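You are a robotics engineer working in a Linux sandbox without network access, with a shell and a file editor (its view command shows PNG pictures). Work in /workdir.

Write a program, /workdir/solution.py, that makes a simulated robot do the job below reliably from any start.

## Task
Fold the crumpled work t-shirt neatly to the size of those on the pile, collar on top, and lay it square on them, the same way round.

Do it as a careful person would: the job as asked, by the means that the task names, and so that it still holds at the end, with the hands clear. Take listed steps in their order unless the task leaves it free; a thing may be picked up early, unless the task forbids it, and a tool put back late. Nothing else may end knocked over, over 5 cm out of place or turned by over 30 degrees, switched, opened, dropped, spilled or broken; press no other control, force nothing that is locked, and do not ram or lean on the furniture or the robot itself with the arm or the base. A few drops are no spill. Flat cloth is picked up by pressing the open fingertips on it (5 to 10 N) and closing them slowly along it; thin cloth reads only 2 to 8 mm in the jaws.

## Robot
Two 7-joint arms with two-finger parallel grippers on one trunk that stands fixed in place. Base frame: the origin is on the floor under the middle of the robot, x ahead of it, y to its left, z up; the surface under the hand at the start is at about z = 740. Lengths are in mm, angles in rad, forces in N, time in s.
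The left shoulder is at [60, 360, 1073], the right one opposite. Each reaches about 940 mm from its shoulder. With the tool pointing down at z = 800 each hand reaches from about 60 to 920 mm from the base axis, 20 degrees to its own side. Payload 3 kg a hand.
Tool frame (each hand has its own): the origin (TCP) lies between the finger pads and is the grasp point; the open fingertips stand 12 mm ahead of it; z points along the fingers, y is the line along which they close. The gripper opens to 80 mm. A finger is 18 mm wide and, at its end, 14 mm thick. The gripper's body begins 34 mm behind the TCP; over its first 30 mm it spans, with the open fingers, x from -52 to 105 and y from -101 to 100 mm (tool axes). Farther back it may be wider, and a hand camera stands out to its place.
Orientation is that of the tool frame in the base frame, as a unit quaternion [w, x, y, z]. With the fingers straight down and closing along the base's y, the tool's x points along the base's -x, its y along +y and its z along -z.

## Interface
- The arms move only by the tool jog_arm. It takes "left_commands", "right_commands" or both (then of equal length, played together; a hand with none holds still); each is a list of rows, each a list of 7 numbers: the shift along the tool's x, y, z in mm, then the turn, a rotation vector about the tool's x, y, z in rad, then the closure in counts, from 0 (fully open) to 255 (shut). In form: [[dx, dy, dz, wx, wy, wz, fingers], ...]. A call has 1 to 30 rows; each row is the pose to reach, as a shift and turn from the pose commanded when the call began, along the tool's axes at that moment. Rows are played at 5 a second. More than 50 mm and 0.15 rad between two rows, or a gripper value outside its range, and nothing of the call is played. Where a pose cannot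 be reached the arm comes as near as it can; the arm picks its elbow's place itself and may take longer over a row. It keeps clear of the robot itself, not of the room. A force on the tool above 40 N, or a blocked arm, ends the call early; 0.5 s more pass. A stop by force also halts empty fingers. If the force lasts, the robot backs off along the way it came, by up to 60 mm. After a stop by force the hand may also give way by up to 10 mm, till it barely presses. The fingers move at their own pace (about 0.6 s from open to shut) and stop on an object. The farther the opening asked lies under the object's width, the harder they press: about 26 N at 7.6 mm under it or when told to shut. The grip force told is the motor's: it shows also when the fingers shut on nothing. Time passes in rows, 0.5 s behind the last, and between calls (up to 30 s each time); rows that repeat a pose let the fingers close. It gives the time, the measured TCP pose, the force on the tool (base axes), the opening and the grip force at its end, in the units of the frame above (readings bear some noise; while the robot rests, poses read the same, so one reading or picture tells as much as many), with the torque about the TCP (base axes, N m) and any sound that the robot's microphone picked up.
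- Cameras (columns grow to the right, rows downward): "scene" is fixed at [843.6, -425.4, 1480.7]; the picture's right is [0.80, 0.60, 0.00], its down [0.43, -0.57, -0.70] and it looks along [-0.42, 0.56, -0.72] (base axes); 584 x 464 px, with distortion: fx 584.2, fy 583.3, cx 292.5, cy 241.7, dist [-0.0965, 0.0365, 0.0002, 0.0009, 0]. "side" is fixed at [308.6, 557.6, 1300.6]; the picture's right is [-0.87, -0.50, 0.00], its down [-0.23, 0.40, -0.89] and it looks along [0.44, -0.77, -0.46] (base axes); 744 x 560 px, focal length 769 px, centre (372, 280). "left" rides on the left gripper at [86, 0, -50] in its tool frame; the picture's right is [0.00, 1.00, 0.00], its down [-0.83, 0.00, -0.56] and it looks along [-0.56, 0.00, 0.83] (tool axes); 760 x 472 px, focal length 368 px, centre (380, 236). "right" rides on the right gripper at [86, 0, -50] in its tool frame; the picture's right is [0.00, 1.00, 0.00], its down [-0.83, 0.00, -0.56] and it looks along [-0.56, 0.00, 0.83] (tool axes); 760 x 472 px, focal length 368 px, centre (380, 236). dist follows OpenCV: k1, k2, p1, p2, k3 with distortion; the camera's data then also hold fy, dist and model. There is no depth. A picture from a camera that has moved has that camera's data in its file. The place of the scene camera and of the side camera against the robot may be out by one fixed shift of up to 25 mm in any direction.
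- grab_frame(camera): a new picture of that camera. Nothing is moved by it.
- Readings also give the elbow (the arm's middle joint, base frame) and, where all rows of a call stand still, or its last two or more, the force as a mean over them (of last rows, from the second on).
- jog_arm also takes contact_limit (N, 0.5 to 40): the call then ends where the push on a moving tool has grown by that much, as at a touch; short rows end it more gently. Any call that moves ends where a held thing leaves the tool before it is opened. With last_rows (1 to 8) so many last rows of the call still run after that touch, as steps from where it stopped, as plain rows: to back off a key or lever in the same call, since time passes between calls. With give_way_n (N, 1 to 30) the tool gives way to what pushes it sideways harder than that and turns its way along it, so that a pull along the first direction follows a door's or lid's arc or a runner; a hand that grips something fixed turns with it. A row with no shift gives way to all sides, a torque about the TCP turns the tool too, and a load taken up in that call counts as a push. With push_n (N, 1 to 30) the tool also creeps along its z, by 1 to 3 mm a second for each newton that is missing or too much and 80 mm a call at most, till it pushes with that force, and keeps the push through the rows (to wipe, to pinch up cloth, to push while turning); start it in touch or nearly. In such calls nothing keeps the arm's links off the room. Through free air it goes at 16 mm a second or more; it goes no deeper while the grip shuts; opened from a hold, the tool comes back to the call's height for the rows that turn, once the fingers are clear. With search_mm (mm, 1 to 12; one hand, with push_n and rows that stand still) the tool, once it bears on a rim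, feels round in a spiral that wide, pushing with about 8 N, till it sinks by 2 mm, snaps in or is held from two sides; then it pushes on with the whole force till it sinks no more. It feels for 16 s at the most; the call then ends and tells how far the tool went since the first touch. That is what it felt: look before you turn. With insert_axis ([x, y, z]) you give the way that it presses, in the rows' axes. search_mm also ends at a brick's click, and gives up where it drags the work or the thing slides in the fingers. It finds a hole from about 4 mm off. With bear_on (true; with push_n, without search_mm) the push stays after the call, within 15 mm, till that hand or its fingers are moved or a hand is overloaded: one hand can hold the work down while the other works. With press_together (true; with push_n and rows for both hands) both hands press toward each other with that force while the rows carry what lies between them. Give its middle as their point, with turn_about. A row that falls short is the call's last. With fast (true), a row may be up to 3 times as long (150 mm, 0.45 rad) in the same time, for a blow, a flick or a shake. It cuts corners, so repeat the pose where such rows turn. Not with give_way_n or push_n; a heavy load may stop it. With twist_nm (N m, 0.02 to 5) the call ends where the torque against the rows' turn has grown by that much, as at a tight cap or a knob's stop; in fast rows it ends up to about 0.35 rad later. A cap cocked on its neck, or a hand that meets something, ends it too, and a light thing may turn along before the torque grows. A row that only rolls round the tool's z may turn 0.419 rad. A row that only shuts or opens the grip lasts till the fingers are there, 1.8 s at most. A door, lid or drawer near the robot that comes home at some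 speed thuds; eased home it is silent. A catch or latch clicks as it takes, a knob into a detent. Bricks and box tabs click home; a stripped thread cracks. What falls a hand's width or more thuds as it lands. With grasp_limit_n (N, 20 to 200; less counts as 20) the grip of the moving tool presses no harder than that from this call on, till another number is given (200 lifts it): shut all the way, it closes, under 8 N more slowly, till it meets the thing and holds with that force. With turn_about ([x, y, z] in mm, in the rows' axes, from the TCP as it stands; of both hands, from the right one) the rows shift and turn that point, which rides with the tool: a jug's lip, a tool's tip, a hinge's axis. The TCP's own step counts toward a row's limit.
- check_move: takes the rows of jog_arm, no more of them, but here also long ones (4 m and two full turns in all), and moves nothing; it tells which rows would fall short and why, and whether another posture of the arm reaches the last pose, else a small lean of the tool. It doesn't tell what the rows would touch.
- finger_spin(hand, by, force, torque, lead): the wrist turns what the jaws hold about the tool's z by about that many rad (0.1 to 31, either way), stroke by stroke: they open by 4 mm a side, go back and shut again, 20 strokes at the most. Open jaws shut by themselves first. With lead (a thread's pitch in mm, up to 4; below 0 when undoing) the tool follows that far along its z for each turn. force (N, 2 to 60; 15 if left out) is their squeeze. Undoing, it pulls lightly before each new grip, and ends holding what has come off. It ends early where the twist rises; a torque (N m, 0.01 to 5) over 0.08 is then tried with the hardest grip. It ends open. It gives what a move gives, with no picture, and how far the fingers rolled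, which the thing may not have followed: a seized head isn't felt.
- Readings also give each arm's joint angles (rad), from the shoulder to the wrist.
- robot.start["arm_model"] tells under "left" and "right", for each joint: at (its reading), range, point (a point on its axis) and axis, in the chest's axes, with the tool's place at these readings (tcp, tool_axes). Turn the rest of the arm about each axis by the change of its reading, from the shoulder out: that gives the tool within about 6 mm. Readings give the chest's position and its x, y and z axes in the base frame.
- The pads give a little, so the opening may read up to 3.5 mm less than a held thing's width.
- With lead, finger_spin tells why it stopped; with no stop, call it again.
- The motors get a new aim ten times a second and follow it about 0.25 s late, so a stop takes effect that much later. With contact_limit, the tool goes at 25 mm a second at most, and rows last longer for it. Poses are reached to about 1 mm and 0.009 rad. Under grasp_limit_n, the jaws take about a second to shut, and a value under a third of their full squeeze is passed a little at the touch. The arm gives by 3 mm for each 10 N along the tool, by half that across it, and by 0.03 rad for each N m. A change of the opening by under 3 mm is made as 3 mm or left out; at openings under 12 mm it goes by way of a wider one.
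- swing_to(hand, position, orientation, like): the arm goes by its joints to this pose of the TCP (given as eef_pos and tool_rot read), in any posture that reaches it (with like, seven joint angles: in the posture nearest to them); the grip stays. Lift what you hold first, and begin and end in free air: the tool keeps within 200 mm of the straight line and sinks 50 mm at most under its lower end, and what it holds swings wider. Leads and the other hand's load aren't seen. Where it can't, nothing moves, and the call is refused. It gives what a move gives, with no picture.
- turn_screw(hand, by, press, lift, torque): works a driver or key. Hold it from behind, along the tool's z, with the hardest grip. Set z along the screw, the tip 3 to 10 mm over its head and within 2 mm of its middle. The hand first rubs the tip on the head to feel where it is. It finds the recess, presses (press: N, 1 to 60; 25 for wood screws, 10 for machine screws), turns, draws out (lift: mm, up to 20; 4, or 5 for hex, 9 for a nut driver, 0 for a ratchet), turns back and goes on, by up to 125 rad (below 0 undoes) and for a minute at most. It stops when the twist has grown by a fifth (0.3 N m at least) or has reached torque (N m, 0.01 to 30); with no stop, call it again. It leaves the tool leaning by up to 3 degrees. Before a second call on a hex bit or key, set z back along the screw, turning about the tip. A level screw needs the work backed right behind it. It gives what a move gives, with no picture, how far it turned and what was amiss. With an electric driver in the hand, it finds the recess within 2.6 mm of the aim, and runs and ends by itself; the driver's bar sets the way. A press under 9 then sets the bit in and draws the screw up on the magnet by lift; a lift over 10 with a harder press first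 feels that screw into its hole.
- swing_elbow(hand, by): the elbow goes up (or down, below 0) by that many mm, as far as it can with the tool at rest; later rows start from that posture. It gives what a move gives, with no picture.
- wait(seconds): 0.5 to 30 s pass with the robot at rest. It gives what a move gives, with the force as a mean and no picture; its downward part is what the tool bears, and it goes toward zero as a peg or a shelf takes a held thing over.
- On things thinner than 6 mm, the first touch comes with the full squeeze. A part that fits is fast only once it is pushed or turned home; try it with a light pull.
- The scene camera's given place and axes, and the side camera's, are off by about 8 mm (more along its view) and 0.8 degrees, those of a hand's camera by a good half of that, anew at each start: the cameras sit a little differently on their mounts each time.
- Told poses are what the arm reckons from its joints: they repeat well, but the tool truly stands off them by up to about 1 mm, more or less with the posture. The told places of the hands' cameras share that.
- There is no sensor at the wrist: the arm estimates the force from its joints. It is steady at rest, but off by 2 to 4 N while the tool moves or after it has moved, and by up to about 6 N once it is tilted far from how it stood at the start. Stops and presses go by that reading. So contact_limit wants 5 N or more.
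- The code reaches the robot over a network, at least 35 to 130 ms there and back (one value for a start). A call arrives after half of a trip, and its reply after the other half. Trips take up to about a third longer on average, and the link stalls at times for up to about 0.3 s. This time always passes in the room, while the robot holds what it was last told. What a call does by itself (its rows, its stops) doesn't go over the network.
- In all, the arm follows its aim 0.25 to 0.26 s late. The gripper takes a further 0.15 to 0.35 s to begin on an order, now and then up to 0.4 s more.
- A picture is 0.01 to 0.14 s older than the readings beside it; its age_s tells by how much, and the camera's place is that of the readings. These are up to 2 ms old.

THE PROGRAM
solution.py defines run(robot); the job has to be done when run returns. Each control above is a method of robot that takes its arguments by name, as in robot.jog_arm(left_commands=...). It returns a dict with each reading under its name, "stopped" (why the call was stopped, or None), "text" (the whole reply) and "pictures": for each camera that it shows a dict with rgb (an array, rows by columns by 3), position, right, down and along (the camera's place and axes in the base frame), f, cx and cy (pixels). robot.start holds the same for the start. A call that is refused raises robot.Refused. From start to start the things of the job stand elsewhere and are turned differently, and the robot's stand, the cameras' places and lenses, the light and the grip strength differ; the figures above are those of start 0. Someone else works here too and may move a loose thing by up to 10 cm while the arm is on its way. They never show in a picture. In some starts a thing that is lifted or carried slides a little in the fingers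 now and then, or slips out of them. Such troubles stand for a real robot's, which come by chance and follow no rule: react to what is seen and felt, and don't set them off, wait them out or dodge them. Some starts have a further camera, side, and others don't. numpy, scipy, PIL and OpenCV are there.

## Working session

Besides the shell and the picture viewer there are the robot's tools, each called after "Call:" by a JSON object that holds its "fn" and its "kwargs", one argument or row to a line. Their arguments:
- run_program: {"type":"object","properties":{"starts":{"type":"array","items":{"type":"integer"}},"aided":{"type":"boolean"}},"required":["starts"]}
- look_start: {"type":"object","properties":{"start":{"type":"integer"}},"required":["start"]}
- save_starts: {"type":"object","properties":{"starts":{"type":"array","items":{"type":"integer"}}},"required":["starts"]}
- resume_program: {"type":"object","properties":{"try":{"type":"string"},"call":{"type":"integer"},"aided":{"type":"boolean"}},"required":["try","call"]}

Start 0 reads:
clock: 0.0
left_eef_pos: [613.3, 281.6, 1044.3]
left_tool_rot: [0.0, 0.001, 1.0, 0.0]
left_ft_force: [0.0, 0.0, 0.0]
left_wrist_torque: [0.0, 0.0, 0.0]
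left_grip_width: 80.0
left_grasp_force: 0.0
left_joint angles: [0.089, 0.059, 0.052, 2.066, -0.003, 1.016, 0.141]
left_elbow: [160.2, 347.0, 1384.1]
right_eef_pos: [535.9, -278.7, 1065.2]
right_tool_rot: [0.001, 0.0, 1.0, 0.0]
right_ft_force: [0.0, 0.0, 0.0]
right_wrist_torque: [0.0, 0.0, 0.0]
right_grip_width: 80.0
right_grasp_force: 0.0
right_joint angles: [0.087, -0.187, 0.08, 2.297, 0.016, 1.028, 0.155]
right_elbow: [82.0, -352.1, 1398.9]
chest position: [0.0, -0.0, 1072.9]
chest axes: [[1.0, -0.0002, 0.0], [0.0002, 1.0, 0.0], [0.0, 0.0, 1.0]]
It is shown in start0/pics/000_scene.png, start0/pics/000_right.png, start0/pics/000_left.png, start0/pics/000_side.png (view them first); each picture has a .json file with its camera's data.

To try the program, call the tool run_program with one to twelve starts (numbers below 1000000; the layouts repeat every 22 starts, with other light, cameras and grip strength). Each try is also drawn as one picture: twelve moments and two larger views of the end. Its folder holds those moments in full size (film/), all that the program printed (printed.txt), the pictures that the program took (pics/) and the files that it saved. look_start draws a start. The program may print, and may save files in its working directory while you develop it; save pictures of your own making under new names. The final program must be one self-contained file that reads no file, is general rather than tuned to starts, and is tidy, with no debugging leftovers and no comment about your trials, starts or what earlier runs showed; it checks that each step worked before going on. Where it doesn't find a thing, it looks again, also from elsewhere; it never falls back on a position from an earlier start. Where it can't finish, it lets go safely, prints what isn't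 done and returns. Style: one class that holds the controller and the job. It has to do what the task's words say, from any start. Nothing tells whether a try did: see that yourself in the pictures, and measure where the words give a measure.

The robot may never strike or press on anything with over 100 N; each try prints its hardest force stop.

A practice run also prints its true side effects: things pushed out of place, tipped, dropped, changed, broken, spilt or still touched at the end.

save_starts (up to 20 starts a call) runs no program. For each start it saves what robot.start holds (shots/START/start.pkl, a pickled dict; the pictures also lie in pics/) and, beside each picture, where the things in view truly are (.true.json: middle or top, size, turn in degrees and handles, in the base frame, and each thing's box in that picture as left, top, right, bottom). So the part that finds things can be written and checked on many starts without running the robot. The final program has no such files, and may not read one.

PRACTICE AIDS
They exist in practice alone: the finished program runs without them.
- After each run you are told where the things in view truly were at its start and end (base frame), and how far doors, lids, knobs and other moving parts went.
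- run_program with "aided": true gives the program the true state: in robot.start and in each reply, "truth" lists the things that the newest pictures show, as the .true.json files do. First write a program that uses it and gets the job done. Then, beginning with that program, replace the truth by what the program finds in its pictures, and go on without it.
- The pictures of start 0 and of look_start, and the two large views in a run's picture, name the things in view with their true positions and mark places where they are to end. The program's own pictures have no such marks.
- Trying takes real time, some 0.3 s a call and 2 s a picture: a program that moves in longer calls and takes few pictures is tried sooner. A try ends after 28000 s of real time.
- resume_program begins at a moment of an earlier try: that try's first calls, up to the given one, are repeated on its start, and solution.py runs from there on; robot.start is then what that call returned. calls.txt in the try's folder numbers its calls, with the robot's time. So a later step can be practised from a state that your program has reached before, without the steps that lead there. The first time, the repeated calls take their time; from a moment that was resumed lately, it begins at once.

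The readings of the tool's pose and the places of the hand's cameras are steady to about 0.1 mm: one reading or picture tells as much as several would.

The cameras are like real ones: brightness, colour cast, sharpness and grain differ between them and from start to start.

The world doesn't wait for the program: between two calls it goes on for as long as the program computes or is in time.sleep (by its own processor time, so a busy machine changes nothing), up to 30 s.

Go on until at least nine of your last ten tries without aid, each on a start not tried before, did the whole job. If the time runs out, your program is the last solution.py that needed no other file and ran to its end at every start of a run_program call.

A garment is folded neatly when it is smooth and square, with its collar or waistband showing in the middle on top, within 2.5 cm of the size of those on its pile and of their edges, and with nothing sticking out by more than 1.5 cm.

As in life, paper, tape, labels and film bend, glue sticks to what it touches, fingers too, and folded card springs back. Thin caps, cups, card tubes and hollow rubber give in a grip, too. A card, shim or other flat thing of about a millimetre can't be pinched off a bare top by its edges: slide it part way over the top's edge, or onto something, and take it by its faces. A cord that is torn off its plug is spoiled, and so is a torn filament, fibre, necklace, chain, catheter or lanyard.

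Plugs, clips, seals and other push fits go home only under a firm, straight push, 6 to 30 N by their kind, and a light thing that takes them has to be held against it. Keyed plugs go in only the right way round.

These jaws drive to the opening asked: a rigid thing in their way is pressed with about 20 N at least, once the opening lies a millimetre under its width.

```bash
cd /workdir; ls -laR . | head -50; cat start0/pics/*.json; nproc; free -g; python3 -c "import numpy, scipy, cv2, PIL; print(numpy.__version__, scipy.__version__, cv2.__version__, PIL.__version__)"; pip list 2>/dev/null
```

```text
.:
total 16
drwxr-xr-x  4 agent agent 4096 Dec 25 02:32 .
drwxr-xr-x 22 root  root  4096 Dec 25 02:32 ..
drwxr-xr-x  2 agent agent 4096 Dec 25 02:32 pics
drwxr-xr-x  3 agent agent 4096 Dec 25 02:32 start0

./pics:
total 8
drwxr-xr-x 2 agent agent 4096 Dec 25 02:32 .
drwxr-xr-x 4 agent agent 4096 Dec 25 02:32 ..

./start0:
total 12
drwxr-xr-x 3 agent agent 4096 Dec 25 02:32 .
drwxr-xr-x 4 agent agent 4096 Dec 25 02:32 ..
drwxr-xr-x 2 agent agent 4096 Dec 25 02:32 pics

./start0/pics:
total 1684
drwxr-xr-x 2 agent agent   4096 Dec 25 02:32 .
drwxr-xr-x 3 agent agent   4096 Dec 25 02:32 ..
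-rw-r--r-- 1 agent agent    193 Jan  1  1970 000_left.json
-rw-r--r-- 1 agent agent 350856 Jan  1  1970 000_left.png
-rw-r--r-- 1 agent agent    195 Jan  1  1970 000_right.json
-rw-r--r-- 1 agent agent 413978 Jan  1  1970 000_right.png
-rw-r--r-- 1 agent agent    274 Jan  1  1970 000_scene.json
-rw-r--r-- 1 agent agent 380339 Jan  1  1970 000_scene.png
-rw-r--r-- 1 agent agent    197 Jan  1  1970 000_side.json
-rw-r--r-- 1 agent agent 546531 Jan  1  1970 000_side.png
{"position": [527.6, 281.8, 1094.8], "right": [0.0021, 1.0, -0.0016], "down": [0.8264, -0.0009, 0.563], "along": [0.563, -0.0025, -0.8264], "f": 368.3, "cx": 380.0, "cy": 236.0, "age_s": 0.027}{"position": [449.6, -278.9, 1114.1], "right": [0.0006, 1.0, -0.0022], "down": [0.8254, 0.0007, 0.5645], "along": [0.5645, -0.0021, -0.8254], "f": 368.3, "cx": 380.0, "cy": 236.0, "age_s": 0.014}{"position": [843.6, -425.4, 1480.7], "right": [0.7986, 0.6018, 0.0], "down": [0.4324, -0.5738, -0.6956], "along": [-0.4186, 0.5555, -0.7185], "f": 584.2, "cx": 292.5, "cy": 241.7, "fy": 583.3, "dist": [-0.0965, 0.0365, 0.0002, 0.0009, 0], "model": "radial", "age_s": 0.118}{"position": [308.6, 557.6, 1300.6], "right": [-0.8655, -0.5009, 0.0], "down": [-0.2321, 0.4011, -0.8861], "along": [0.4439, -0.7669, -0.4635], "f": 769.3, "cx": 372.0, "cy": 280.0, "age_s": 0.118}2
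               total        used        free      shared  buff/cache   available
Mem:               3           0           3           0           0           3
Swap:              0           0           0
2.3.5 1.16.1 4.12.0 12.3.0
```

View /workdir/start0/pics/000_scene.png

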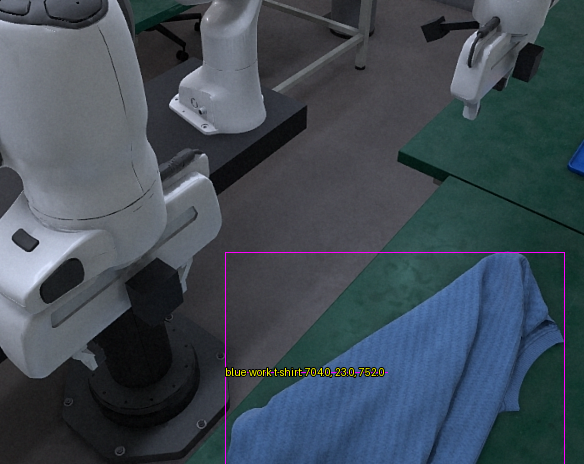

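View /workdir/start0/pics/000_right.png

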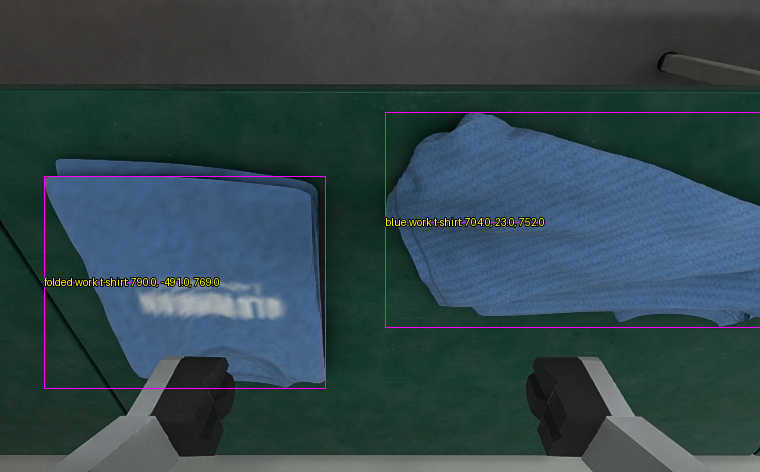

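View /workdir/start0/pics/000_left.png

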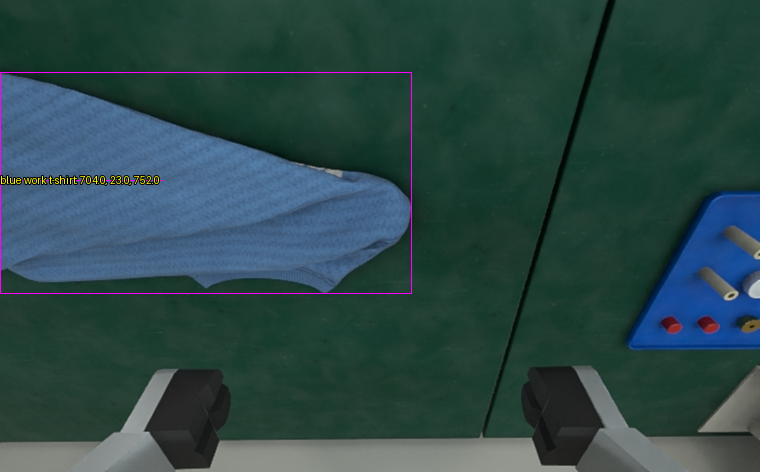

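View /workdir/start0/pics/000_side.png

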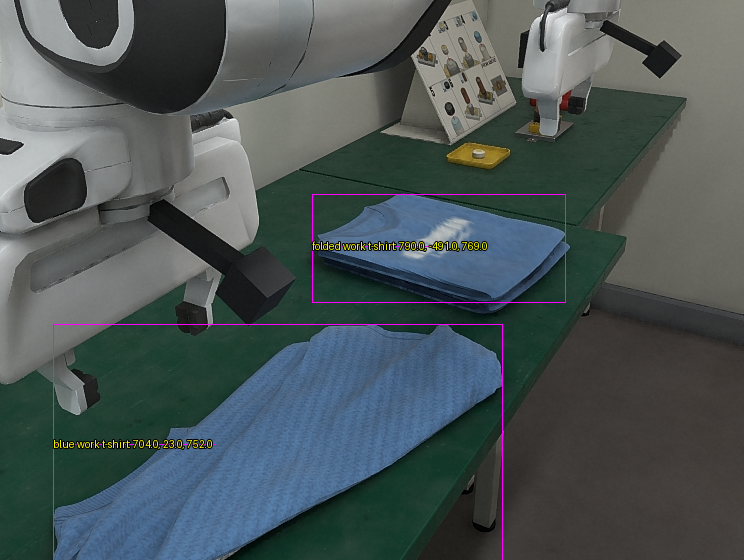

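Call:
{"fn": "save_starts", "kwargs": {
  "starts": [0,1,2,3,4,5,6,7,8,9,10,11]
}}

```text
shots/0: start.pkl, pics/000_scene.true.json, pics/000_right.true.json, pics/000_left.true.json, pics/000_side.true.json
shots/1: start.pkl, pics/000_scene.true.json, pics/000_right.true.json, pics/000_left.true.json, pics/000_side.true.json
shots/2: start.pkl, pics/000_scene.true.json, pics/000_right.true.json, pics/000_left.true.json, pics/000_side.true.json
shots/3: start.pkl, pics/000_scene.true.json, pics/000_right.true.json, pics/000_left.true.json, pics/000_side.true.json
shots/4: start.pkl, pics/000_scene.true.json, pics/000_right.true.json, pics/000_left.true.json, pics/000_side.true.json
shots/5: start.pkl, pics/000_scene.true.json, pics/000_right.true.json, pics/000_left.true.json, pics/000_side.true.json
shots/6: start.pkl, pics/000_scene.true.json, pics/000_right.true.json, pics/000_left.true.json, pics/000_side.true.json
shots/7: start.pkl, pics/000_scene.true.json, pics/000_right.true.json, pics/000_left.true.json, pics/000_side.true.json
shots/8: start.pkl, pics/000_scene.true.json, pics/000_right.true.json, pics/000_left.true.json, pics/000_side.true.json
shots/9: start.pkl, pics/000_scene.true.json, pics/000_right.true.json, pics/000_left.true.json, pics/000_side.true.json
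shots/10: start.pkl, pics/000_scene.true.json, pics/000_right.true.json, pics/000_left.true.json, pics/000_side.true.json
shots/11: start.pkl, pics/000_scene.true.json, pics/000_right.true.json, pics/000_left.true.json, pics/000_side.true.json
```

```bash
cd /workdir; ls shots/*/pics; for i in 0 1 2 3; do cat shots/$i/pics/000_right.true.json; echo; done; python3 -c "
import pickle
d=pickle.load(open('shots/0/start.pkl','rb'))
for k,v in d.items():
    if k=='pictures':
        for c,p in v.items(): print(c,{a:(b if a!='rgb' else b.shape) for a,b in p.items()})
    else: print(k,repr(v))
"
```

```text
shots/0/pics:
000_left.json
000_left.png
000_left.true.json
000_right.json
000_right.png
000_right.true.json
000_scene.json
000_scene.png
000_scene.true.json
000_side.json
000_side.png
000_side.true.json

shots/1/pics:
000_left.json
000_left.png
000_left.true.json
000_right.json
000_right.png
000_right.true.json
000_scene.json
000_scene.png
000_scene.true.json
000_side.json
000_side.png
000_side.true.json

shots/10/pics:
000_left.json
000_left.png
000_left.true.json
000_right.json
000_right.png
000_right.true.json
000_scene.json
000_scene.png
000_scene.true.json
000_side.json
000_side.png
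000_side.true.json

shots/11/pics:
000_left.json
000_left.png
000_left.true.json
000_right.json
000_right.png
000_right.true.json
000_scene.json
000_scene.png
000_scene.true.json
000_side.json
000_side.png
000_side.true.json

shots/2/pics:
000_left.json
000_left.png
000_left.true.json
000_right.json
000_right.png
000_right.true.json
000_scene.json
000_scene.png
000_scene.true.json
000_side.json
000_side.png
000_side.true.json

shots/3/pics:
000_left.json
000_left.png
000_left.true.json
000_right.json
000_right.png
000_right.true.json
000_scene.json
000_scene.png
000_scene.true.json
000_side.json
000_side.png
000_side.true.json

shots/4/pics:
000_left.json
000_left.png
000_left.true.json
000_right.json
000_right.png
000_right.true.json
000_scene.json
000_scene.png
000_scene.true.json
000_side.json
000_side.png
000_side.true.json

shots/5/pics:
000_left.json
000_left.png
000_left.true.json
000_right.json
000_right.png
000_right.true.json
000_scene.json
000_scene.png
000_scene.true.json
000_side.json
000_side.png
000_side.true.json

shots/6/pics:
000_left.json
000_left.png
000_left.true.json
000_right.json
000_right.png
000_right.true.json
000_scene.json
000_scene.png
000_scene.true.json
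000_side.json
000_side.png
000_side.true.json

shots/7/pics:
000_left.json
000_left.png
000_left.true.json
000_right.json
000_right.png
000_right.true.json
000_scene.json
000_scene.png
000_scene.true.json
000_side.json
000_side.png
000_side.true.json

shots/8/pics:
000_left.json
000_left.png
000_left.true.json
000_right.json
000_right.png
000_right.true.json
000_scene.json
000_scene.png
000_scene.true.json
000_side.json
000_side.png
000_side.true.json

shots/9/pics:
000_left.json
000_left.png
000_left.true.json
000_right.json
000_right.png
000_right.true.json
000_scene.json
000_scene.png
000_scene.true.json
000_side.json
000_side.png
000_side.true.json
{"time_s": 0.0, "things": [{"name": "blue work t-shirt", "centre": [704.0, 23.0, 752.0], "corners": [[854.0, 215.0, 742.0], [707.0, 310.0, 758.0], [548.0, -189.0, 750.0], [758.0, -225.0, 753.0]], "top_z": 792.0, "own_corners": [[614.0, -223.0, 741.0], [780.0, -123.0, 742.0], [794.0, 165.0, 744.0], [648.0, -180.0, 741.0]], "lies_open": 0.33, "neck": [828.0, 139.0, 742.0], "box": [385, 112, 760, 327]}, {"name": "folded work t-shirt", "centre": [790.0, -491.0, 769.0], "size": [286.0, 372.0, 20.0], "yaw": -93.0, "tilt": 0, "foot_top_z": [760.0, 779.0], "box": [44, 176, 325, 388]}]}
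{"time_s": 0.0, "things": [{"name": "blue work t-shirt", "centre": [597.0, -1.0, 752.0], "corners": [[722.0, 208.0, 742.0], [565.0, 285.0, 758.0], [469.0, -231.0, 750.0], [681.0, -240.0, 753.0]], "top_z": 792.0, "own_corners": [[538.0, -256.0, 741.0], [691.0, -136.0, 742.0], [669.0, 151.0, 744.0], [567.0, -210.0, 741.0]], "lies_open": 0.33, "neck": [706.0, 130.0, 742.0], "box": [387, 70, 760, 282]}]}
{"time_s": 0.0, "things": [{"name": "blue work t-shirt", "centre": [705.0, 102.0, 752.0], "corners": [[862.0, 289.0, 742.0], [719.0, 390.0, 758.0], [542.0, -104.0, 750.0], [750.0, -147.0, 753.0]], "top_z": 792.0, "own_corners": [[606.0, -140.0, 741.0], [776.0, -46.0, 742.0], [801.0, 241.0, 744.0], [642.0, -99.0, 741.0]], "lies_open": 0.33, "neck": [834.0, 214.0, 742.0], "box": [380, 13, 760, 297]}, {"name": "folded work t-shirt", "centre": [728.0, -442.0, 769.0], "size": [286.0, 372.0, 20.0], "yaw": -90.0, "tilt": 0, "foot_top_z": [760.0, 779.0], "box": [0, 23, 290, 336]}, {"name": "folded work t-shirt", "centre": [734.0, -450.0, 749.0], "size": [286.0, 372.0, 20.0], "yaw": -92.0, "tilt": 0, "foot_top_z": [736.0, 762.0], "box": [0, 11, 271, 218]}]}
{"time_s": 0.0, "things": [{"name": "blue work t-shirt", "centre": [671.0, 53.0, 752.0], "corners": [[814.0, 251.0, 742.0], [664.0, 341.0, 758.0], [523.0, -164.0, 750.0], [733.0, -192.0, 753.0]], "top_z": 792.0, "own_corners": [[589.0, -196.0, 741.0], [753.0, -90.0, 742.0], [756.0, 198.0, 744.0], [623.0, -152.0, 741.0]], "lies_open": 0.33, "neck": [791.0, 174.0, 742.0], "box": [371, 0, 760, 235]}, {"name": "folded work t-shirt", "centre": [754.0, -516.0, 769.0], "size": [286.0, 372.0, 20.0], "yaw": -89.0, "tilt": 0, "foot_top_z": [760.0, 779.0], "box": [0, 14, 272, 323]}, {"name": "folded work t-shirt", "centre": [760.0, -523.0, 749.0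], "size": [286.0, 372.0, 20.0], "yaw": -91.0, "tilt": 0, "foot_top_z": [736.0, 762.0], "box": [0, 6, 255, 230]}]}
stopped None
text 'clock: 0.0\nleft_eef_pos: [613.3, 281.6, 1044.3]\nleft_tool_rot: [0.0, 0.001, 1.0, 0.0]\nleft_ft_force: [0.0, 0.0, 0.0]\nleft_wrist_torque: [0.0, 0.0, 0.0]\nleft_grip_width: 80.0\nleft_grasp_force: 0.0\nleft_joint angles: [0.089, 0.059, 0.052, 2.066, -0.003, 1.016, 0.141]\nleft_elbow: [160.2, 347.0, 1384.1]\nright_eef_pos: [535.9, -278.7, 1065.2]\nright_tool_rot: [0.001, 0.0, 1.0, 0.0]\nright_ft_force: [0.0, 0.0, 0.0]\nright_wrist_torque: [0.0, 0.0, 0.0]\nright_grip_width: 80.0\nright_grasp_force: 0.0\nright_joint angles: [0.087, -0.187, 0.08, 2.297, 0.016, 1.028, 0.155]\nright_elbow: [82.0, -352.1, 1398.9]\nchest position: [0.0, -0.0, 1072.9]\nchest axes: [[1.0, -0.0002, 0.0], [0.0002, 1.0, 0.0], [0.0, 0.0, 1.0]]'
clock 0.0
left_eef_pos [613.3, 281.6, 1044.3]
left_tool_rot [0.0, 0.001, 1.0, 0.0]
left_ft_force [0.0, 0.0, 0.0]
left_wrist_torque [0.0, 0.0, 0.0]
left_grip_width 80.0
left_grasp_force 0.0
left_joint angles [0.089, 0.059, 0.052, 2.066, -0.003, 1.016, 0.141]
left_elbow [160.2, 347.0, 1384.1]
right_eef_pos [535.9, -278.7, 1065.2]
right_tool_rot [0.001, 0.0, 1.0, 0.0]
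right_ft_force [0.0, 0.0, 0.0]
right_wrist_torque [0.0, 0.0, 0.0]
right_grip_width 80.0
right_grasp_force 0.0
right_joint angles [0.087, -0.187, 0.08, 2.297, 0.016, 1.028, 0.155]
right_elbow [82.0, -352.1, 1398.9]
chest position [0.0, -0.0, 1072.9]
chest axes [[1.0, -0.0002, 0.0], [0.0002, 1.0, 0.0], [0.0, 0.0, 1.0]]
scene {'position': array([ 843.6, -425.4, 1480.7]), 'right': array([0.7986, 0.6018, 0.    ]), 'down': array([ 0.4324, -0.5738, -0.6956]), 'along': array([-0.4186,  0.5555, -0.7185]), 'f': 584.2, 'cx': 292.5, 'cy': 241.7, 'fy': 583.3, 'dist': array([-0.0965,  0.0365,  0.0002,  0.0009,  0.    ]), 'model': 'radial', 'age_s': 0.118, 'rgb': (464, 584, 3)}
right {'position': array([ 449.6, -278.9, 1114.1]), 'right': array([ 6.0e-04,  1.0e+00, -2.2e-03]), 'down': array([8.254e-01, 7.000e-04, 5.645e-01]), 'along': array([ 0.5645, -0.0021, -0.8254]), 'f': 368.3, 'cx': 380.0, 'cy': 236.0, 'age_s': 0.014, 'rgb': (472, 760, 3)}
left {'position': array([ 527.6,  281.8, 1094.8]), 'right': array([ 0.0021,  1.    , -0.0016]), 'down': array([ 0.8264, -0.0009,  0.563 ]), 'along': array([ 0.563 , -0.0025, -0.8264]), 'f': 368.3, 'cx': 380.0, 'cy': 236.0, 'age_s': 0.027, 'rgb': (472, 760, 3)}
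side {'position': array([ 308.6,  557.6, 1300.6]), 'right': array([-0.8655, -0.5009,  0.    ]), 'down': array([-0.2321,  0.4011, -0.8861]), 'along': array([ 0.4439, -0.7669, -0.4635]), 'f': 769.3, 'cx': 372.0, 'cy': 280.0, 'age_s': 0.118, 'rgb': (560, 744, 3)}
arm_model {'left': {'at': [0.08831, 0.05899, 0.05253, 2.06682, -0.00332, 1.01613, 0.14172], 'range': [[-2.86234, 2.86234], [-1.72788, 1.72788], [-2.86234, 2.86234], [0.10472, 3.03687], [-2.86234, 2.86234], [-0.57596, 3.12414], [-3.64774, 2.07694]], 'point': [[60.0, 360.0, 0.0], [60.0, 360.0, 0.0], [78.6, 358.4, 315.4], [160.1, 346.8, 310.6], [526.2, 294.5, 178.3], [526.2, 294.5, 178.3], [613.3, 282.0, 71.3]], 'axis': [[0.0, 0.0, -1.0], [0.0883, 0.9961, 0.0], [-0.0588, 0.0052, -0.9983], [0.1403, 0.9901, -0.0031], [-0.8413, 0.1209, 0.527], [0.142, 0.9899, -0.0003], [0.0004, 0.0003, 1.0]], 'slides': [False, False, False, False, False, False, False], 'tcp': [613.3, 281.9, -28.7], 'tool_axes': [[-1.0, 0.0008, 0.0004], [0.0008, 1.0, -0.0003], [-0.0004, -0.0003, -1.0]]}, 'right': {'at': [0.08657, -0.18623, 0.07994, 2.29703, 0.01606, 1.0287, 0.15603], 'range': [[-2.86234, 2.86234], [-1.72788, 1.72788], [-2.86234, 2.86234], [0.10472, 3.03687], [-2.86234, 2.86234], [-0.57596, 3.12414], [-3.64774, 2.07694]], 'point': [[60.0, -360.0, 0.0], [60.0, -360.0, 0.0], [1.7, -365.1, 310.5], [81.6, -351.5, 325.8], [448.6, -292.3, 198.9], [448.6, -292.3, 198.9], [535.7, -278.6, 92.1]], 'axis': [[0.0, 0.0, 1.0], [-0.0865, 0.9962, 0.0], [-0.1845, -0.016, 0.9827], [-0.1644, 0.9863, -0.0148], [0.847, 0.1335, -0.5145], [-0.1562, 0.9877, -0.001], [0.0018, -0.0008, -1.0]], 'slides': [False, False, False, False, False, False, False], 'tcp': [535.9, -278.7, -7.9], 'tool_axes': [[-1.0, -0.0009, -0.0018], [-0.0009, 1.0, -0.0008], [0.0018, -0.0008,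 -1.0]]}}
```

Call:
{"fn": "save_starts", "kwargs": {
  "starts": [12,13,14,15,16,17,18,19,20,21,22,23,24,45,100,1000]
}}

```text
shots/12: start.pkl, pics/000_scene.true.json, pics/000_right.true.json, pics/000_left.true.json, pics/000_side.true.json
shots/13: start.pkl, pics/000_scene.true.json, pics/000_right.true.json, pics/000_left.true.json, pics/000_side.true.json
shots/14: start.pkl, pics/000_scene.true.json, pics/000_right.true.json, pics/000_left.true.json, pics/000_side.true.json
shots/15: start.pkl, pics/000_scene.true.json, pics/000_right.true.json, pics/000_left.true.json, pics/000_side.true.json
shots/16: start.pkl, pics/000_scene.true.json, pics/000_right.true.json, pics/000_left.true.json, pics/000_side.true.json
shots/17: start.pkl, pics/000_scene.true.json, pics/000_right.true.json, pics/000_left.true.json, pics/000_side.true.json
shots/18: start.pkl, pics/000_scene.true.json, pics/000_right.true.json, pics/000_left.true.json, pics/000_side.true.json
shots/19: start.pkl, pics/000_scene.true.json, pics/000_right.true.json, pics/000_left.true.json, pics/000_side.true.json
shots/20: start.pkl, pics/000_scene.true.json, pics/000_right.true.json, pics/000_left.true.json, pics/000_side.true.json
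shots/21: start.pkl, pics/000_scene.true.json, pics/000_right.true.json, pics/000_left.true.json, pics/000_side.true.json
shots/22: start.pkl, pics/000_scene.true.json, pics/000_right.true.json, pics/000_left.true.json, pics/000_side.true.json
shots/23: start.pkl, pics/000_scene.true.json, pics/000_right.true.json, pics/000_left.true.json, pics/000_side.true.json
shots/24: start.pkl, pics/000_scene.true.json, pics/000_right.true.json, pics/000_left.true.json, pics/000_side.true.json
shots/45: start.pkl, pics/000_scene.true.json, pics/000_right.true.json, pics/000_left.true.json, pics/000_side.true.json
shots/100: start.pkl, pics/000_scene.true.json, pics/000_right.true.json, pics/000_left.true.json, pics/000_side.true.json
shots/1000: start.pkl, pics/000_scene.true.json, pics/000_right.true.json, pics/000_left.true.json, pics/000_side.true.json
```

```bash
cd /workdir; cat > /tmp/m.py <<'E'
import json,glob,os,pickle
import numpy as np
ids=sorted(int(x) for x in os.listdir('shots'))
for i in ids:
    seen={}
    for f in glob.glob(f'shots/{i}/pics/*.true.json'):
        for t in json.load(open(f))['things']:
            k=(t['name'],tuple(t.get('centre',[])))
            seen[k]=t
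    d=pickle.load(open(f'shots/{i}/start.pkl','rb'))
    print(i,list(d['pictures']),d['left_eef_pos'],d['right_eef_pos'],d['chest position'])
    for k,t in sorted(seen.items()):
        print('    ',{a:b for a,b in t.items() if a not in('box','corners','tilt')})
E
python3 /tmp/m.py
```

```text
0 ['scene', 'right', 'left', 'side'] [613.3, 281.6, 1044.3] [535.9, -278.7, 1065.2] [0.0, -0.0, 1072.9]
     {'name': 'blue work t-shirt', 'centre': [704.0, 23.0, 752.0], 'top_z': 792.0, 'own_corners': [[614.0, -223.0, 741.0], [780.0, -123.0, 742.0], [794.0, 165.0, 744.0], [648.0, -180.0, 741.0]], 'lies_open': 0.33, 'neck': [828.0, 139.0, 742.0]}
     {'name': 'folded work t-shirt', 'centre': [790.0, -491.0, 769.0], 'size': [286.0, 372.0, 20.0], 'yaw': -93.0, 'foot_top_z': [760.0, 779.0]}
1 ['scene', 'right', 'left', 'side'] [665.0, 174.5, 1014.9] [496.1, -308.3, 1077.7] [0.1, 0.1, 1072.9]
     {'name': 'blue work t-shirt', 'centre': [597.0, -1.0, 752.0], 'top_z': 792.0, 'own_corners': [[538.0, -256.0, 741.0], [691.0, -136.0, 742.0], [669.0, 151.0, 744.0], [567.0, -210.0, 741.0]], 'lies_open': 0.33, 'neck': [706.0, 130.0, 742.0]}
2 ['scene', 'right', 'left', 'side'] [550.4, 237.9, 1044.0] [608.9, -193.3, 1047.4] [0.2, 0.0, 1073.0]
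     {'name': 'blue work t-shirt', 'centre': [705.0, 102.0, 752.0], 'top_z': 792.0, 'own_corners': [[606.0, -140.0, 741.0], [776.0, -46.0, 742.0], [801.0, 241.0, 744.0], [642.0, -99.0, 741.0]], 'lies_open': 0.33, 'neck': [834.0, 214.0, 742.0]}
     {'name': 'folded work t-shirt', 'centre': [728.0, -442.0, 769.0], 'size': [286.0, 372.0, 20.0], 'yaw': -90.0, 'foot_top_z': [760.0, 779.0]}
     {'name': 'folded work t-shirt', 'centre': [734.0, -450.0, 749.0], 'size': [286.0, 372.0, 20.0], 'yaw': -92.0, 'foot_top_z': [736.0, 762.0]}
3 ['scene', 'right', 'left', 'side'] [572.0, 248.3, 1051.1] [636.6, -231.7, 1072.5] [-0.0, 0.0, 1073.0]
     {'name': 'blue work t-shirt', 'centre': [671.0, 53.0, 752.0], 'top_z': 792.0, 'own_corners': [[589.0, -196.0, 741.0], [753.0, -90.0, 742.0], [756.0, 198.0, 744.0], [623.0, -152.0, 741.0]], 'lies_open': 0.33, 'neck': [791.0, 174.0, 742.0]}
     {'name': 'folded work t-shirt', 'centre': [754.0, -516.0, 769.0], 'size': [286.0, 372.0, 20.0], 'yaw': -89.0, 'foot_top_z': [760.0, 779.0]}
     {'name': 'folded work t-shirt', 'centre': [760.0, -523.0, 749.0], 'size': [286.0, 372.0, 20.0], 'yaw': -91.0, 'foot_top_z': [736.0, 762.0]}
4 ['scene', 'right', 'left', 'side'] [458.8, 322.9, 1058.1] [638.7, -225.3, 1073.0] [-0.0, 0.0, 1073.0]
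     {'name': 'blue work t-shirt', 'centre': [663.0, 115.0, 752.0], 'top_z': 792.0, 'own_corners': [[605.0, -141.0, 741.0], [758.0, -20.0, 742.0], [735.0, 267.0, 744.0], [634.0, -94.0, 741.0]], 'lies_open': 0.33, 'neck': [771.0, 246.0, 742.0]}
     {'name': 'folded work t-shirt', 'centre': [713.0, -377.0, 769.0], 'size': [286.0, 372.0, 20.0], 'yaw': -91.0, 'foot_top_z': [760.0, 779.0]}
     {'name': 'folded work t-shirt', 'centre': [719.0, -386.0, 749.0], 'size': [286.0, 372.0, 20.0], 'yaw': -93.0, 'foot_top_z': [736.0, 762.0]}
5 ['scene', 'right', 'left', 'side'] [604.7, 219.8, 1042.2] [525.0, -296.2, 1090.0] [-0.2, 0.1, 1073.0]
     {'name': 'blue work t-shirt', 'centre': [617.0, -25.0, 752.0], 'top_z': 792.0, 'own_corners': [[619.0, -287.0, 741.0], [740.0, -135.0, 742.0], [652.0, 139.0, 744.0], [637.0, -235.0, 741.0]], 'lies_open': 0.33, 'neck': [693.0, 127.0, 742.0]}
     {'name': 'folded work t-shirt', 'centre': [672.0, -542.0, 769.0], 'size': [286.0, 372.0, 20.0], 'yaw': -88.0, 'foot_top_z': [760.0, 779.0]}
     {'name': 'folded work t-shirt', 'centre': [677.0, -548.0, 749.0], 'size': [286.0, 372.0, 20.0], 'yaw': -90.0, 'foot_top_z': [736.0, 762.0]}
6 ['scene', 'right', 'left', 'side'] [535.1, 247.7, 1091.0] [589.0, -258.9, 999.9] [0.0, -0.0, 1073.1]
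     {'name': 'blue work t-shirt', 'centre': [764.0, 100.0, 752.0], 'top_z': 792.0, 'own_corners': [[731.0, -160.0, 741.0], [871.0, -25.0, 742.0], [820.0, 258.0, 744.0], [756.0, -111.0, 741.0]], 'lies_open': 0.33, 'neck': [858.0, 241.0, 742.0]}
     {'name': 'folded work t-shirt', 'centre': [816.0, -445.0, 769.0], 'size': [286.0, 372.0, 20.0], 'yaw': -89.0, 'foot_top_z': [760.0, 779.0]}
     {'name': 'folded work t-shirt', 'centre': [822.0, -453.0, 749.0], 'size': [286.0, 372.0, 20.0], 'yaw': -91.0, 'foot_top_z': [736.0, 762.0]}
7 ['scene', 'right', 'left', 'side'] [559.2, 177.2, 1002.0] [535.8, -237.5, 1015.5] [-0.2, 0.0, 1073.0]
     {'name': 'blue work t-shirt', 'centre': [627.0, 26.0, 752.0], 'top_z': 792.0, 'own_corners': [[494.0, -199.0, 741.0], [676.0, -131.0, 742.0], [742.0, 149.0, 744.0], [536.0, -163.0, 741.0]], 'lies_open': 0.33, 'neck': [771.0, 118.0, 742.0]}
     {'name': 'folded work t-shirt', 'centre': [610.0, -510.0, 769.0], 'size': [286.0, 372.0, 20.0], 'yaw': -95.0, 'foot_top_z': [760.0, 779.0]}
     {'name': 'folded work t-shirt', 'centre': [615.0, -525.0, 749.0], 'size': [286.0, 372.0, 20.0], 'yaw': -97.0, 'foot_top_z': [736.0, 762.0]}
8 ['scene', 'right', 'left', 'side'] [564.0, 250.0, 1057.1] [594.0, -251.5, 1021.3] [0.1, 0.1, 1073.0]
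     {'name': 'blue work t-shirt', 'centre': [716.0, 44.0, 752.0], 'top_z': 792.0, 'own_corners': [[660.0, -212.0, 741.0], [812.0, -90.0, 742.0], [786.0, 197.0, 744.0], [689.0, -165.0, 741.0]], 'lies_open': 0.33, 'neck': [823.0, 176.0, 742.0]}
     {'name': 'folded work t-shirt', 'centre': [759.0, -448.0, 769.0], 'size': [286.0, 372.0, 20.0], 'yaw': -100.0, 'foot_top_z': [760.0, 779.0]}
     {'name': 'folded work t-shirt', 'centre': [762.0, -457.0, 749.0], 'size': [286.0, 372.0, 20.0], 'yaw': -102.0, 'foot_top_z': [736.0, 762.0]}
9 ['scene', 'right', 'left', 'side'] [573.3, 311.0, 1068.3] [540.8, -199.3, 1070.9] [0.1, -0.0, 1073.0]
     {'name': 'blue work t-shirt', 'centre': [555.0, 139.0, 752.0], 'top_z': 792.0, 'own_corners': [[475.0, -110.0, 741.0], [637.0, -3.0, 742.0], [639.0, 285.0, 744.0], [508.0, -66.0, 741.0]], 'lies_open': 0.33, 'neck': [674.0, 261.0, 742.0]}
     {'name': 'folded work t-shirt', 'centre': [684.0, -398.0, 769.0], 'size': [286.0, 372.0, 20.0], 'yaw': -96.0, 'foot_top_z': [760.0, 779.0]}
     {'name': 'folded work t-shirt', 'centre': [687.0, -412.0, 749.0], 'size': [286.0, 372.0, 20.0], 'yaw': -99.0, 'foot_top_z': [736.0, 762.0]}
10 ['scene', 'right', 'left', 'side'] [480.0, 72.5, 1046.8] [523.5, -317.5, 1091.9] [0.1, -0.0, 1073.1]
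     {'name': 'blue work t-shirt', 'centre': [702.0, -96.0, 752.0], 'top_z': 792.0, 'own_corners': [[687.0, -358.0, 741.0], [818.0, -214.0, 742.0], [748.0, 66.0, 744.0], [708.0, -307.0, 741.0]], 'lies_open': 0.33, 'neck': [788.0, 51.0, 742.0]}
11 ['scene', 'right', 'left', 'side'] [551.4, 329.8, 1003.3] [598.3, -186.9, 989.6] [-0.0, 0.0, 1073.1]
     {'name': 'blue work t-shirt', 'centre': [547.0, 147.0, 752.0], 'top_z': 792.0, 'own_corners': [[509.0, -112.0, 741.0], [652.0, 20.0, 742.0], [606.0, 304.0, 744.0], [534.0, -63.0, 741.0]], 'lies_open': 0.33, 'neck': [645.0, 286.0, 742.0]}
     {'name': 'folded work t-shirt', 'centre': [683.0, -390.0, 769.0], 'size': [286.0, 372.0, 20.0], 'yaw': -95.0, 'foot_top_z': [760.0, 779.0]}
     {'name': 'folded work t-shirt', 'centre': [687.0, -405.0, 749.0], 'size': [286.0, 372.0, 20.0], 'yaw': -98.0, 'foot_top_z': [736.0, 762.0]}
12 ['scene', 'right', 'left', 'side'] [640.3, 271.8, 1012.3] [461.7, -269.7, 1084.8] [-0.1, -0.1, 1072.9]
     {'name': 'blue work t-shirt', 'centre': [678.0, -36.0, 752.0], 'top_z': 792.0, 'own_corners': [[670.0, -298.0, 741.0], [797.0, -150.0, 742.0], [720.0, 127.0, 744.0], [690.0, -246.0, 741.0]], 'lies_open': 0.33, 'neck': [760.0, 114.0, 742.0]}
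     {'name': 'spacer sleeve', 'centre': [711.0, 634.0, 765.0], 'size': [14.0, 14.0, 43.0], 'yaw': -90.0, 'foot_top_z': [744.0, 787.0]}
13 ['scene', 'right', 'left', 'side'] [530.1, 320.0, 1047.5] [591.4, -216.1, 1081.2] [0.1, 0.2, 1073.1]
     {'name': 'blue work t-shirt', 'centre': [687.0, 78.0, 752.0], 'top_z': 792.0, 'own_corners': [[616.0, -174.0, 741.0], [775.0, -62.0, 742.0], [767.0, 226.0, 744.0], [647.0, -129.0, 741.0]], 'lies_open': 0.33, 'neck': [803.0, 203.0, 742.0]}
     {'name': 'folded work t-shirt', 'centre': [653.0, -449.0, 769.0], 'size': [286.0, 372.0, 20.0], 'yaw': -86.0, 'foot_top_z': [760.0, 779.0]}
     {'name': 'folded work t-shirt', 'centre': [658.0, -452.0, 749.0], 'size': [286.0, 372.0, 20.0], 'yaw': -88.0, 'foot_top_z': [736.0, 762.0]}
14 ['scene', 'right', 'left', 'side'] [594.9, 161.5, 1000.8] [541.1, -352.6, 1064.2] [0.1, -0.1, 1072.9]
     {'name': 'blue work t-shirt', 'centre': [688.0, -14.0, 752.0], 'top_z': 792.0, 'own_corners': [[669.0, -276.0, 741.0], [802.0, -133.0, 742.0], [735.0, 147.0, 744.0], [691.0, -225.0, 741.0]], 'lies_open': 0.33, 'neck': [775.0, 132.0, 742.0]}
     {'name': 'folded work t-shirt', 'centre': [821.0, -526.0, 769.0], 'size': [286.0, 372.0, 20.0], 'yaw': -92.0, 'foot_top_z': [760.0, 779.0]}
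15 ['scene', 'right', 'left', 'side'] [469.8, 257.8, 1087.3] [567.9, -162.5, 1034.1] [0.0, 0.0, 1073.0]
     {'name': 'blue work t-shirt', 'centre': [655.0, 116.0, 752.0], 'top_z': 792.0, 'own_corners': [[566.0, -131.0, 741.0], [732.0, -29.0, 742.0], [744.0, 258.0, 744.0], [601.0, -88.0, 741.0]], 'lies_open': 0.33, 'neck': [778.0, 233.0, 742.0]}
     {'name': 'folded work t-shirt', 'centre': [800.0, -410.0, 769.0], 'size': [286.0, 372.0, 20.0], 'yaw': -82.0, 'foot_top_z': [760.0, 779.0]}
     {'name': 'folded work t-shirt', 'centre': [805.0, -410.0, 749.0], 'size': [286.0, 372.0, 20.0], 'yaw': -85.0, 'foot_top_z': [736.0, 762.0]}
16 ['scene', 'right', 'left', 'side'] [571.5, 234.7, 996.0] [613.8, -268.6, 1083.3] [0.1, 0.0, 1073.2]
     {'name': 'blue work t-shirt', 'centre': [643.0, 59.0, 752.0], 'top_z': 792.0, 'own_corners': [[653.0, -203.0, 741.0], [769.0, -47.0, 742.0], [673.0, 225.0, 744.0], [669.0, -150.0, 741.0]], 'lies_open': 0.33, 'neck': [714.0, 214.0, 742.0]}
     {'name': 'folded work t-shirt', 'centre': [724.0, -458.0, 769.0], 'size': [286.0, 372.0, 20.0], 'yaw': -94.0, 'foot_top_z': [760.0, 779.0]}
     {'name': 'folded work t-shirt', 'centre': [729.0, -472.0, 749.0], 'size': [286.0, 372.0, 20.0], 'yaw': -97.0, 'foot_top_z': [736.0, 762.0]}
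17 ['scene', 'right', 'left', 'side'] [496.5, 207.3, 994.4] [519.3, -183.1, 1091.5] [0.0, 0.0, 1073.3]
     {'name': 'blue work t-shirt', 'centre': [513.0, -11.0, 752.0], 'top_z': 792.0, 'own_corners': [[466.0, -268.0, 741.0], [613.0, -141.0, 742.0], [578.0, 145.0, 744.0], [493.0, -220.0, 741.0]], 'lies_open': 0.33, 'neck': [615.0, 125.0, 742.0]}
18 ['scene', 'right', 'left', 'side'] [492.6, 232.9, 1016.4] [476.5, -272.0, 1034.4] [-0.0, 0.1, 1073.1]
     {'name': 'blue work t-shirt', 'centre': [530.0, -9.0, 752.0], 'top_z': 792.0, 'own_corners': [[483.0, -266.0, 741.0], [630.0, -139.0, 742.0], [595.0, 147.0, 744.0], [510.0, -218.0, 741.0]], 'lies_open': 0.33, 'neck': [632.0, 127.0, 742.0]}
     {'name': 'folded work t-shirt', 'centre': [716.0, -528.0, 769.0], 'size': [286.0, 372.0, 20.0], 'yaw': -87.0, 'foot_top_z': [760.0, 779.0]}
19 ['scene', 'right', 'left', 'side'] [596.6, 236.6, 1039.5] [469.1, -209.7, 986.6] [-0.1, -0.1, 1072.9]
     {'name': 'blue work t-shirt', 'centre': [644.0, 86.0, 752.0], 'top_z': 792.0, 'own_corners': [[632.0, -175.0, 741.0], [761.0, -30.0, 742.0], [688.0, 249.0, 744.0], [652.0, -124.0, 741.0]], 'lies_open': 0.33, 'neck': [728.0, 234.0, 742.0]}
     {'name': 'folded work t-shirt', 'centre': [715.0, -432.0, 769.0], 'size': [286.0, 372.0, 20.0], 'yaw': -81.0, 'foot_top_z': [760.0, 779.0]}
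     {'name': 'folded work t-shirt', 'centre': [720.0, -430.0, 749.0], 'size': [286.0, 372.0, 20.0], 'yaw': -83.0, 'foot_top_z': [736.0, 762.0]}
20 ['scene', 'right', 'left', 'side'] [480.6, 228.6, 1056.8] [502.6, -234.9, 1004.3] [-0.1, 0.0, 1072.9]
     {'name': 'blue work t-shirt', 'centre': [666.0, 77.0, 752.0], 'top_z': 792.0, 'own_corners': [[603.0, -177.0, 741.0], [758.0, -59.0, 742.0], [741.0, 228.0, 744.0], [633.0, -131.0, 741.0]], 'lies_open': 0.33, 'neck': [777.0, 206.0, 742.0]}
     {'name': 'folded work t-shirt', 'centre': [778.0, -446.0, 769.0], 'size': [286.0, 372.0, 20.0], 'yaw': -85.0, 'foot_top_z': [760.0, 779.0]}
     {'name': 'folded work t-shirt', 'centre': [783.0, -449.0, 749.0], 'size': [286.0, 372.0, 20.0], 'yaw': -88.0, 'foot_top_z': [736.0, 762.0]}
21 ['scene', 'right', 'left', 'side'] [508.7, 192.6, 998.5] [608.6, -209.1, 1062.7] [-0.1, 0.1, 1072.9]
     {'name': 'blue work t-shirt', 'centre': [669.0, 83.0, 752.0], 'top_z': 792.0, 'own_corners': [[588.0, -166.0, 741.0], [751.0, -59.0, 742.0], [754.0, 229.0, 744.0], [621.0, -122.0, 741.0]], 'lies_open': 0.33, 'neck': [788.0, 204.0, 742.0]}
     {'name': 'folded work t-shirt', 'centre': [785.0, -447.0, 769.0], 'size': [286.0, 372.0, 20.0], 'yaw': -91.0, 'foot_top_z': [760.0, 779.0]}
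     {'name': 'folded work t-shirt', 'centre': [790.0, -457.0, 749.0], 'size': [286.0, 372.0, 20.0], 'yaw': -94.0, 'foot_top_z': [736.0, 762.0]}
22 ['scene', 'right', 'left', 'side'] [525.9, 214.4, 1050.3] [491.8, -227.3, 991.0] [-0.1, 0.0, 1072.9]
     {'name': 'blue work t-shirt', 'centre': [704.0, 23.0, 752.0], 'top_z': 792.0, 'own_corners': [[614.0, -223.0, 741.0], [781.0, -123.0, 742.0], [794.0, 165.0, 744.0], [648.0, -180.0, 741.0]], 'lies_open': 0.33, 'neck': [828.0, 139.0, 742.0]}
23 ['scene', 'right', 'left', 'side'] [562.6, 141.5, 1084.4] [583.3, -289.7, 1068.1] [0.1, 0.1, 1073.2]
     {'name': 'blue work t-shirt', 'centre': [597.0, -1.0, 752.0], 'top_z': 792.0, 'own_corners': [[538.0, -256.0, 741.0], [691.0, -136.0, 742.0], [669.0, 151.0, 744.0], [567.0, -209.0, 741.0]], 'lies_open': 0.33, 'neck': [706.0, 130.0, 742.0]}
     {'name': 'folded work t-shirt', 'centre': [735.0, -542.0, 769.0], 'size': [286.0, 372.0, 20.0], 'yaw': -79.0, 'foot_top_z': [760.0, 779.0]}
     {'name': 'folded work t-shirt', 'centre': [740.0, -542.0, 749.0], 'size': [286.0, 372.0, 20.0], 'yaw': -81.0, 'foot_top_z': [736.0, 762.0]}
24 ['scene', 'right', 'left', 'side'] [564.2, 278.6, 1039.0] [649.1, -246.4, 991.4] [-0.1, 0.2, 1072.9]
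     {'name': 'blue work t-shirt', 'centre': [705.0, 102.0, 752.0], 'top_z': 792.0, 'own_corners': [[606.0, -140.0, 741.0], [776.0, -46.0, 742.0], [801.0, 241.0, 744.0], [642.0, -99.0, 741.0]], 'lies_open': 0.33, 'neck': [834.0, 214.0, 742.0]}
     {'name': 'folded work t-shirt', 'centre': [728.0, -442.0, 769.0], 'size': [286.0, 372.0, 20.0], 'yaw': -90.0, 'foot_top_z': [760.0, 779.0]}
     {'name': 'folded work t-shirt', 'centre': [734.0, -451.0, 749.0], 'size': [286.0, 372.0, 20.0], 'yaw': -92.0, 'foot_top_z': [736.0, 762.0]}
45 ['scene', 'right', 'left', 'side'] [589.0, 159.9, 1063.0] [467.9, -302.2, 1016.2] [0.1, 0.1, 1073.0]
     {'name': 'blue work t-shirt', 'centre': [597.0, -1.0, 752.0], 'top_z': 792.0, 'own_corners': [[538.0, -256.0, 741.0], [691.0, -136.0, 742.0], [669.0, 151.0, 744.0], [567.0, -210.0, 741.0]], 'lies_open': 0.33, 'neck': [706.0, 130.0, 742.0]}
     {'name': 'folded work t-shirt', 'centre': [735.0, -543.0, 769.0], 'size': [286.0, 372.0, 20.0], 'yaw': -79.0, 'foot_top_z': [760.0, 779.0]}
     {'name': 'folded work t-shirt', 'centre': [740.0, -543.0, 749.0], 'size': [286.0, 372.0, 20.0], 'yaw': -82.0, 'foot_top_z': [736.0, 762.0]}
100 ['scene', 'right', 'left', 'side'] [595.8, 220.1, 1092.2] [496.5, -309.0, 1012.7] [-0.1, -0.0, 1072.9]
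     {'name': 'blue work t-shirt', 'centre': [678.0, -36.0, 752.0], 'top_z': 792.0, 'own_corners': [[670.0, -298.0, 741.0], [797.0, -150.0, 742.0], [720.0, 127.0, 744.0], [690.0, -246.0, 741.0]], 'lies_open': 0.33, 'neck': [760.0, 114.0, 742.0]}
     {'name': 'folded work t-shirt', 'centre': [727.0, -533.0, 769.0], 'size': [286.0, 372.0, 20.0], 'yaw': -89.0, 'foot_top_z': [760.0, 779.0]}
     {'name': 'folded work t-shirt', 'centre': [734.0, -541.0, 749.0], 'size': [286.0, 372.0, 20.0], 'yaw': -92.0, 'foot_top_z': [736.0, 762.0]}
1000 ['scene', 'right', 'left', 'side'] [571.7, 109.9, 1010.8] [475.7, -332.7, 1015.4] [0.1, 0.3, 1073.0]
     {'name': 'blue work t-shirt', 'centre': [702.0, -96.0, 752.0], 'top_z': 792.0, 'own_corners': [[687.0, -358.0, 741.0], [818.0, -214.0, 742.0], [748.0, 66.0, 744.0], [708.0, -307.0, 741.0]], 'lies_open': 0.33, 'neck': [788.0, 51.0, 742.0]}
```

```bash
cd /workdir; mkdir -p tmp; cat > /tmp/m.py <<'E'
import cv2,numpy as np
for cam,sz in (('scene',(330,262)),('side',(340,256))):
    ims=[]
    for i in list(range(24)):
        im=cv2.resize(cv2.imread(f'shots/{i}/pics/000_{cam}.png'),sz,interpolation=cv2.INTER_AREA)
        cv2.putText(im,str(i),(5,20),0,0.7,(0,255,255),2)
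        ims.append(im)
    cv2.imwrite(f'tmp/m_{cam}.png',np.vstack([np.hstack(ims[r*6:r*6+6]) for r in range(4)]))
E
python3 /tmp/m.py
```

```text
(no output)
```

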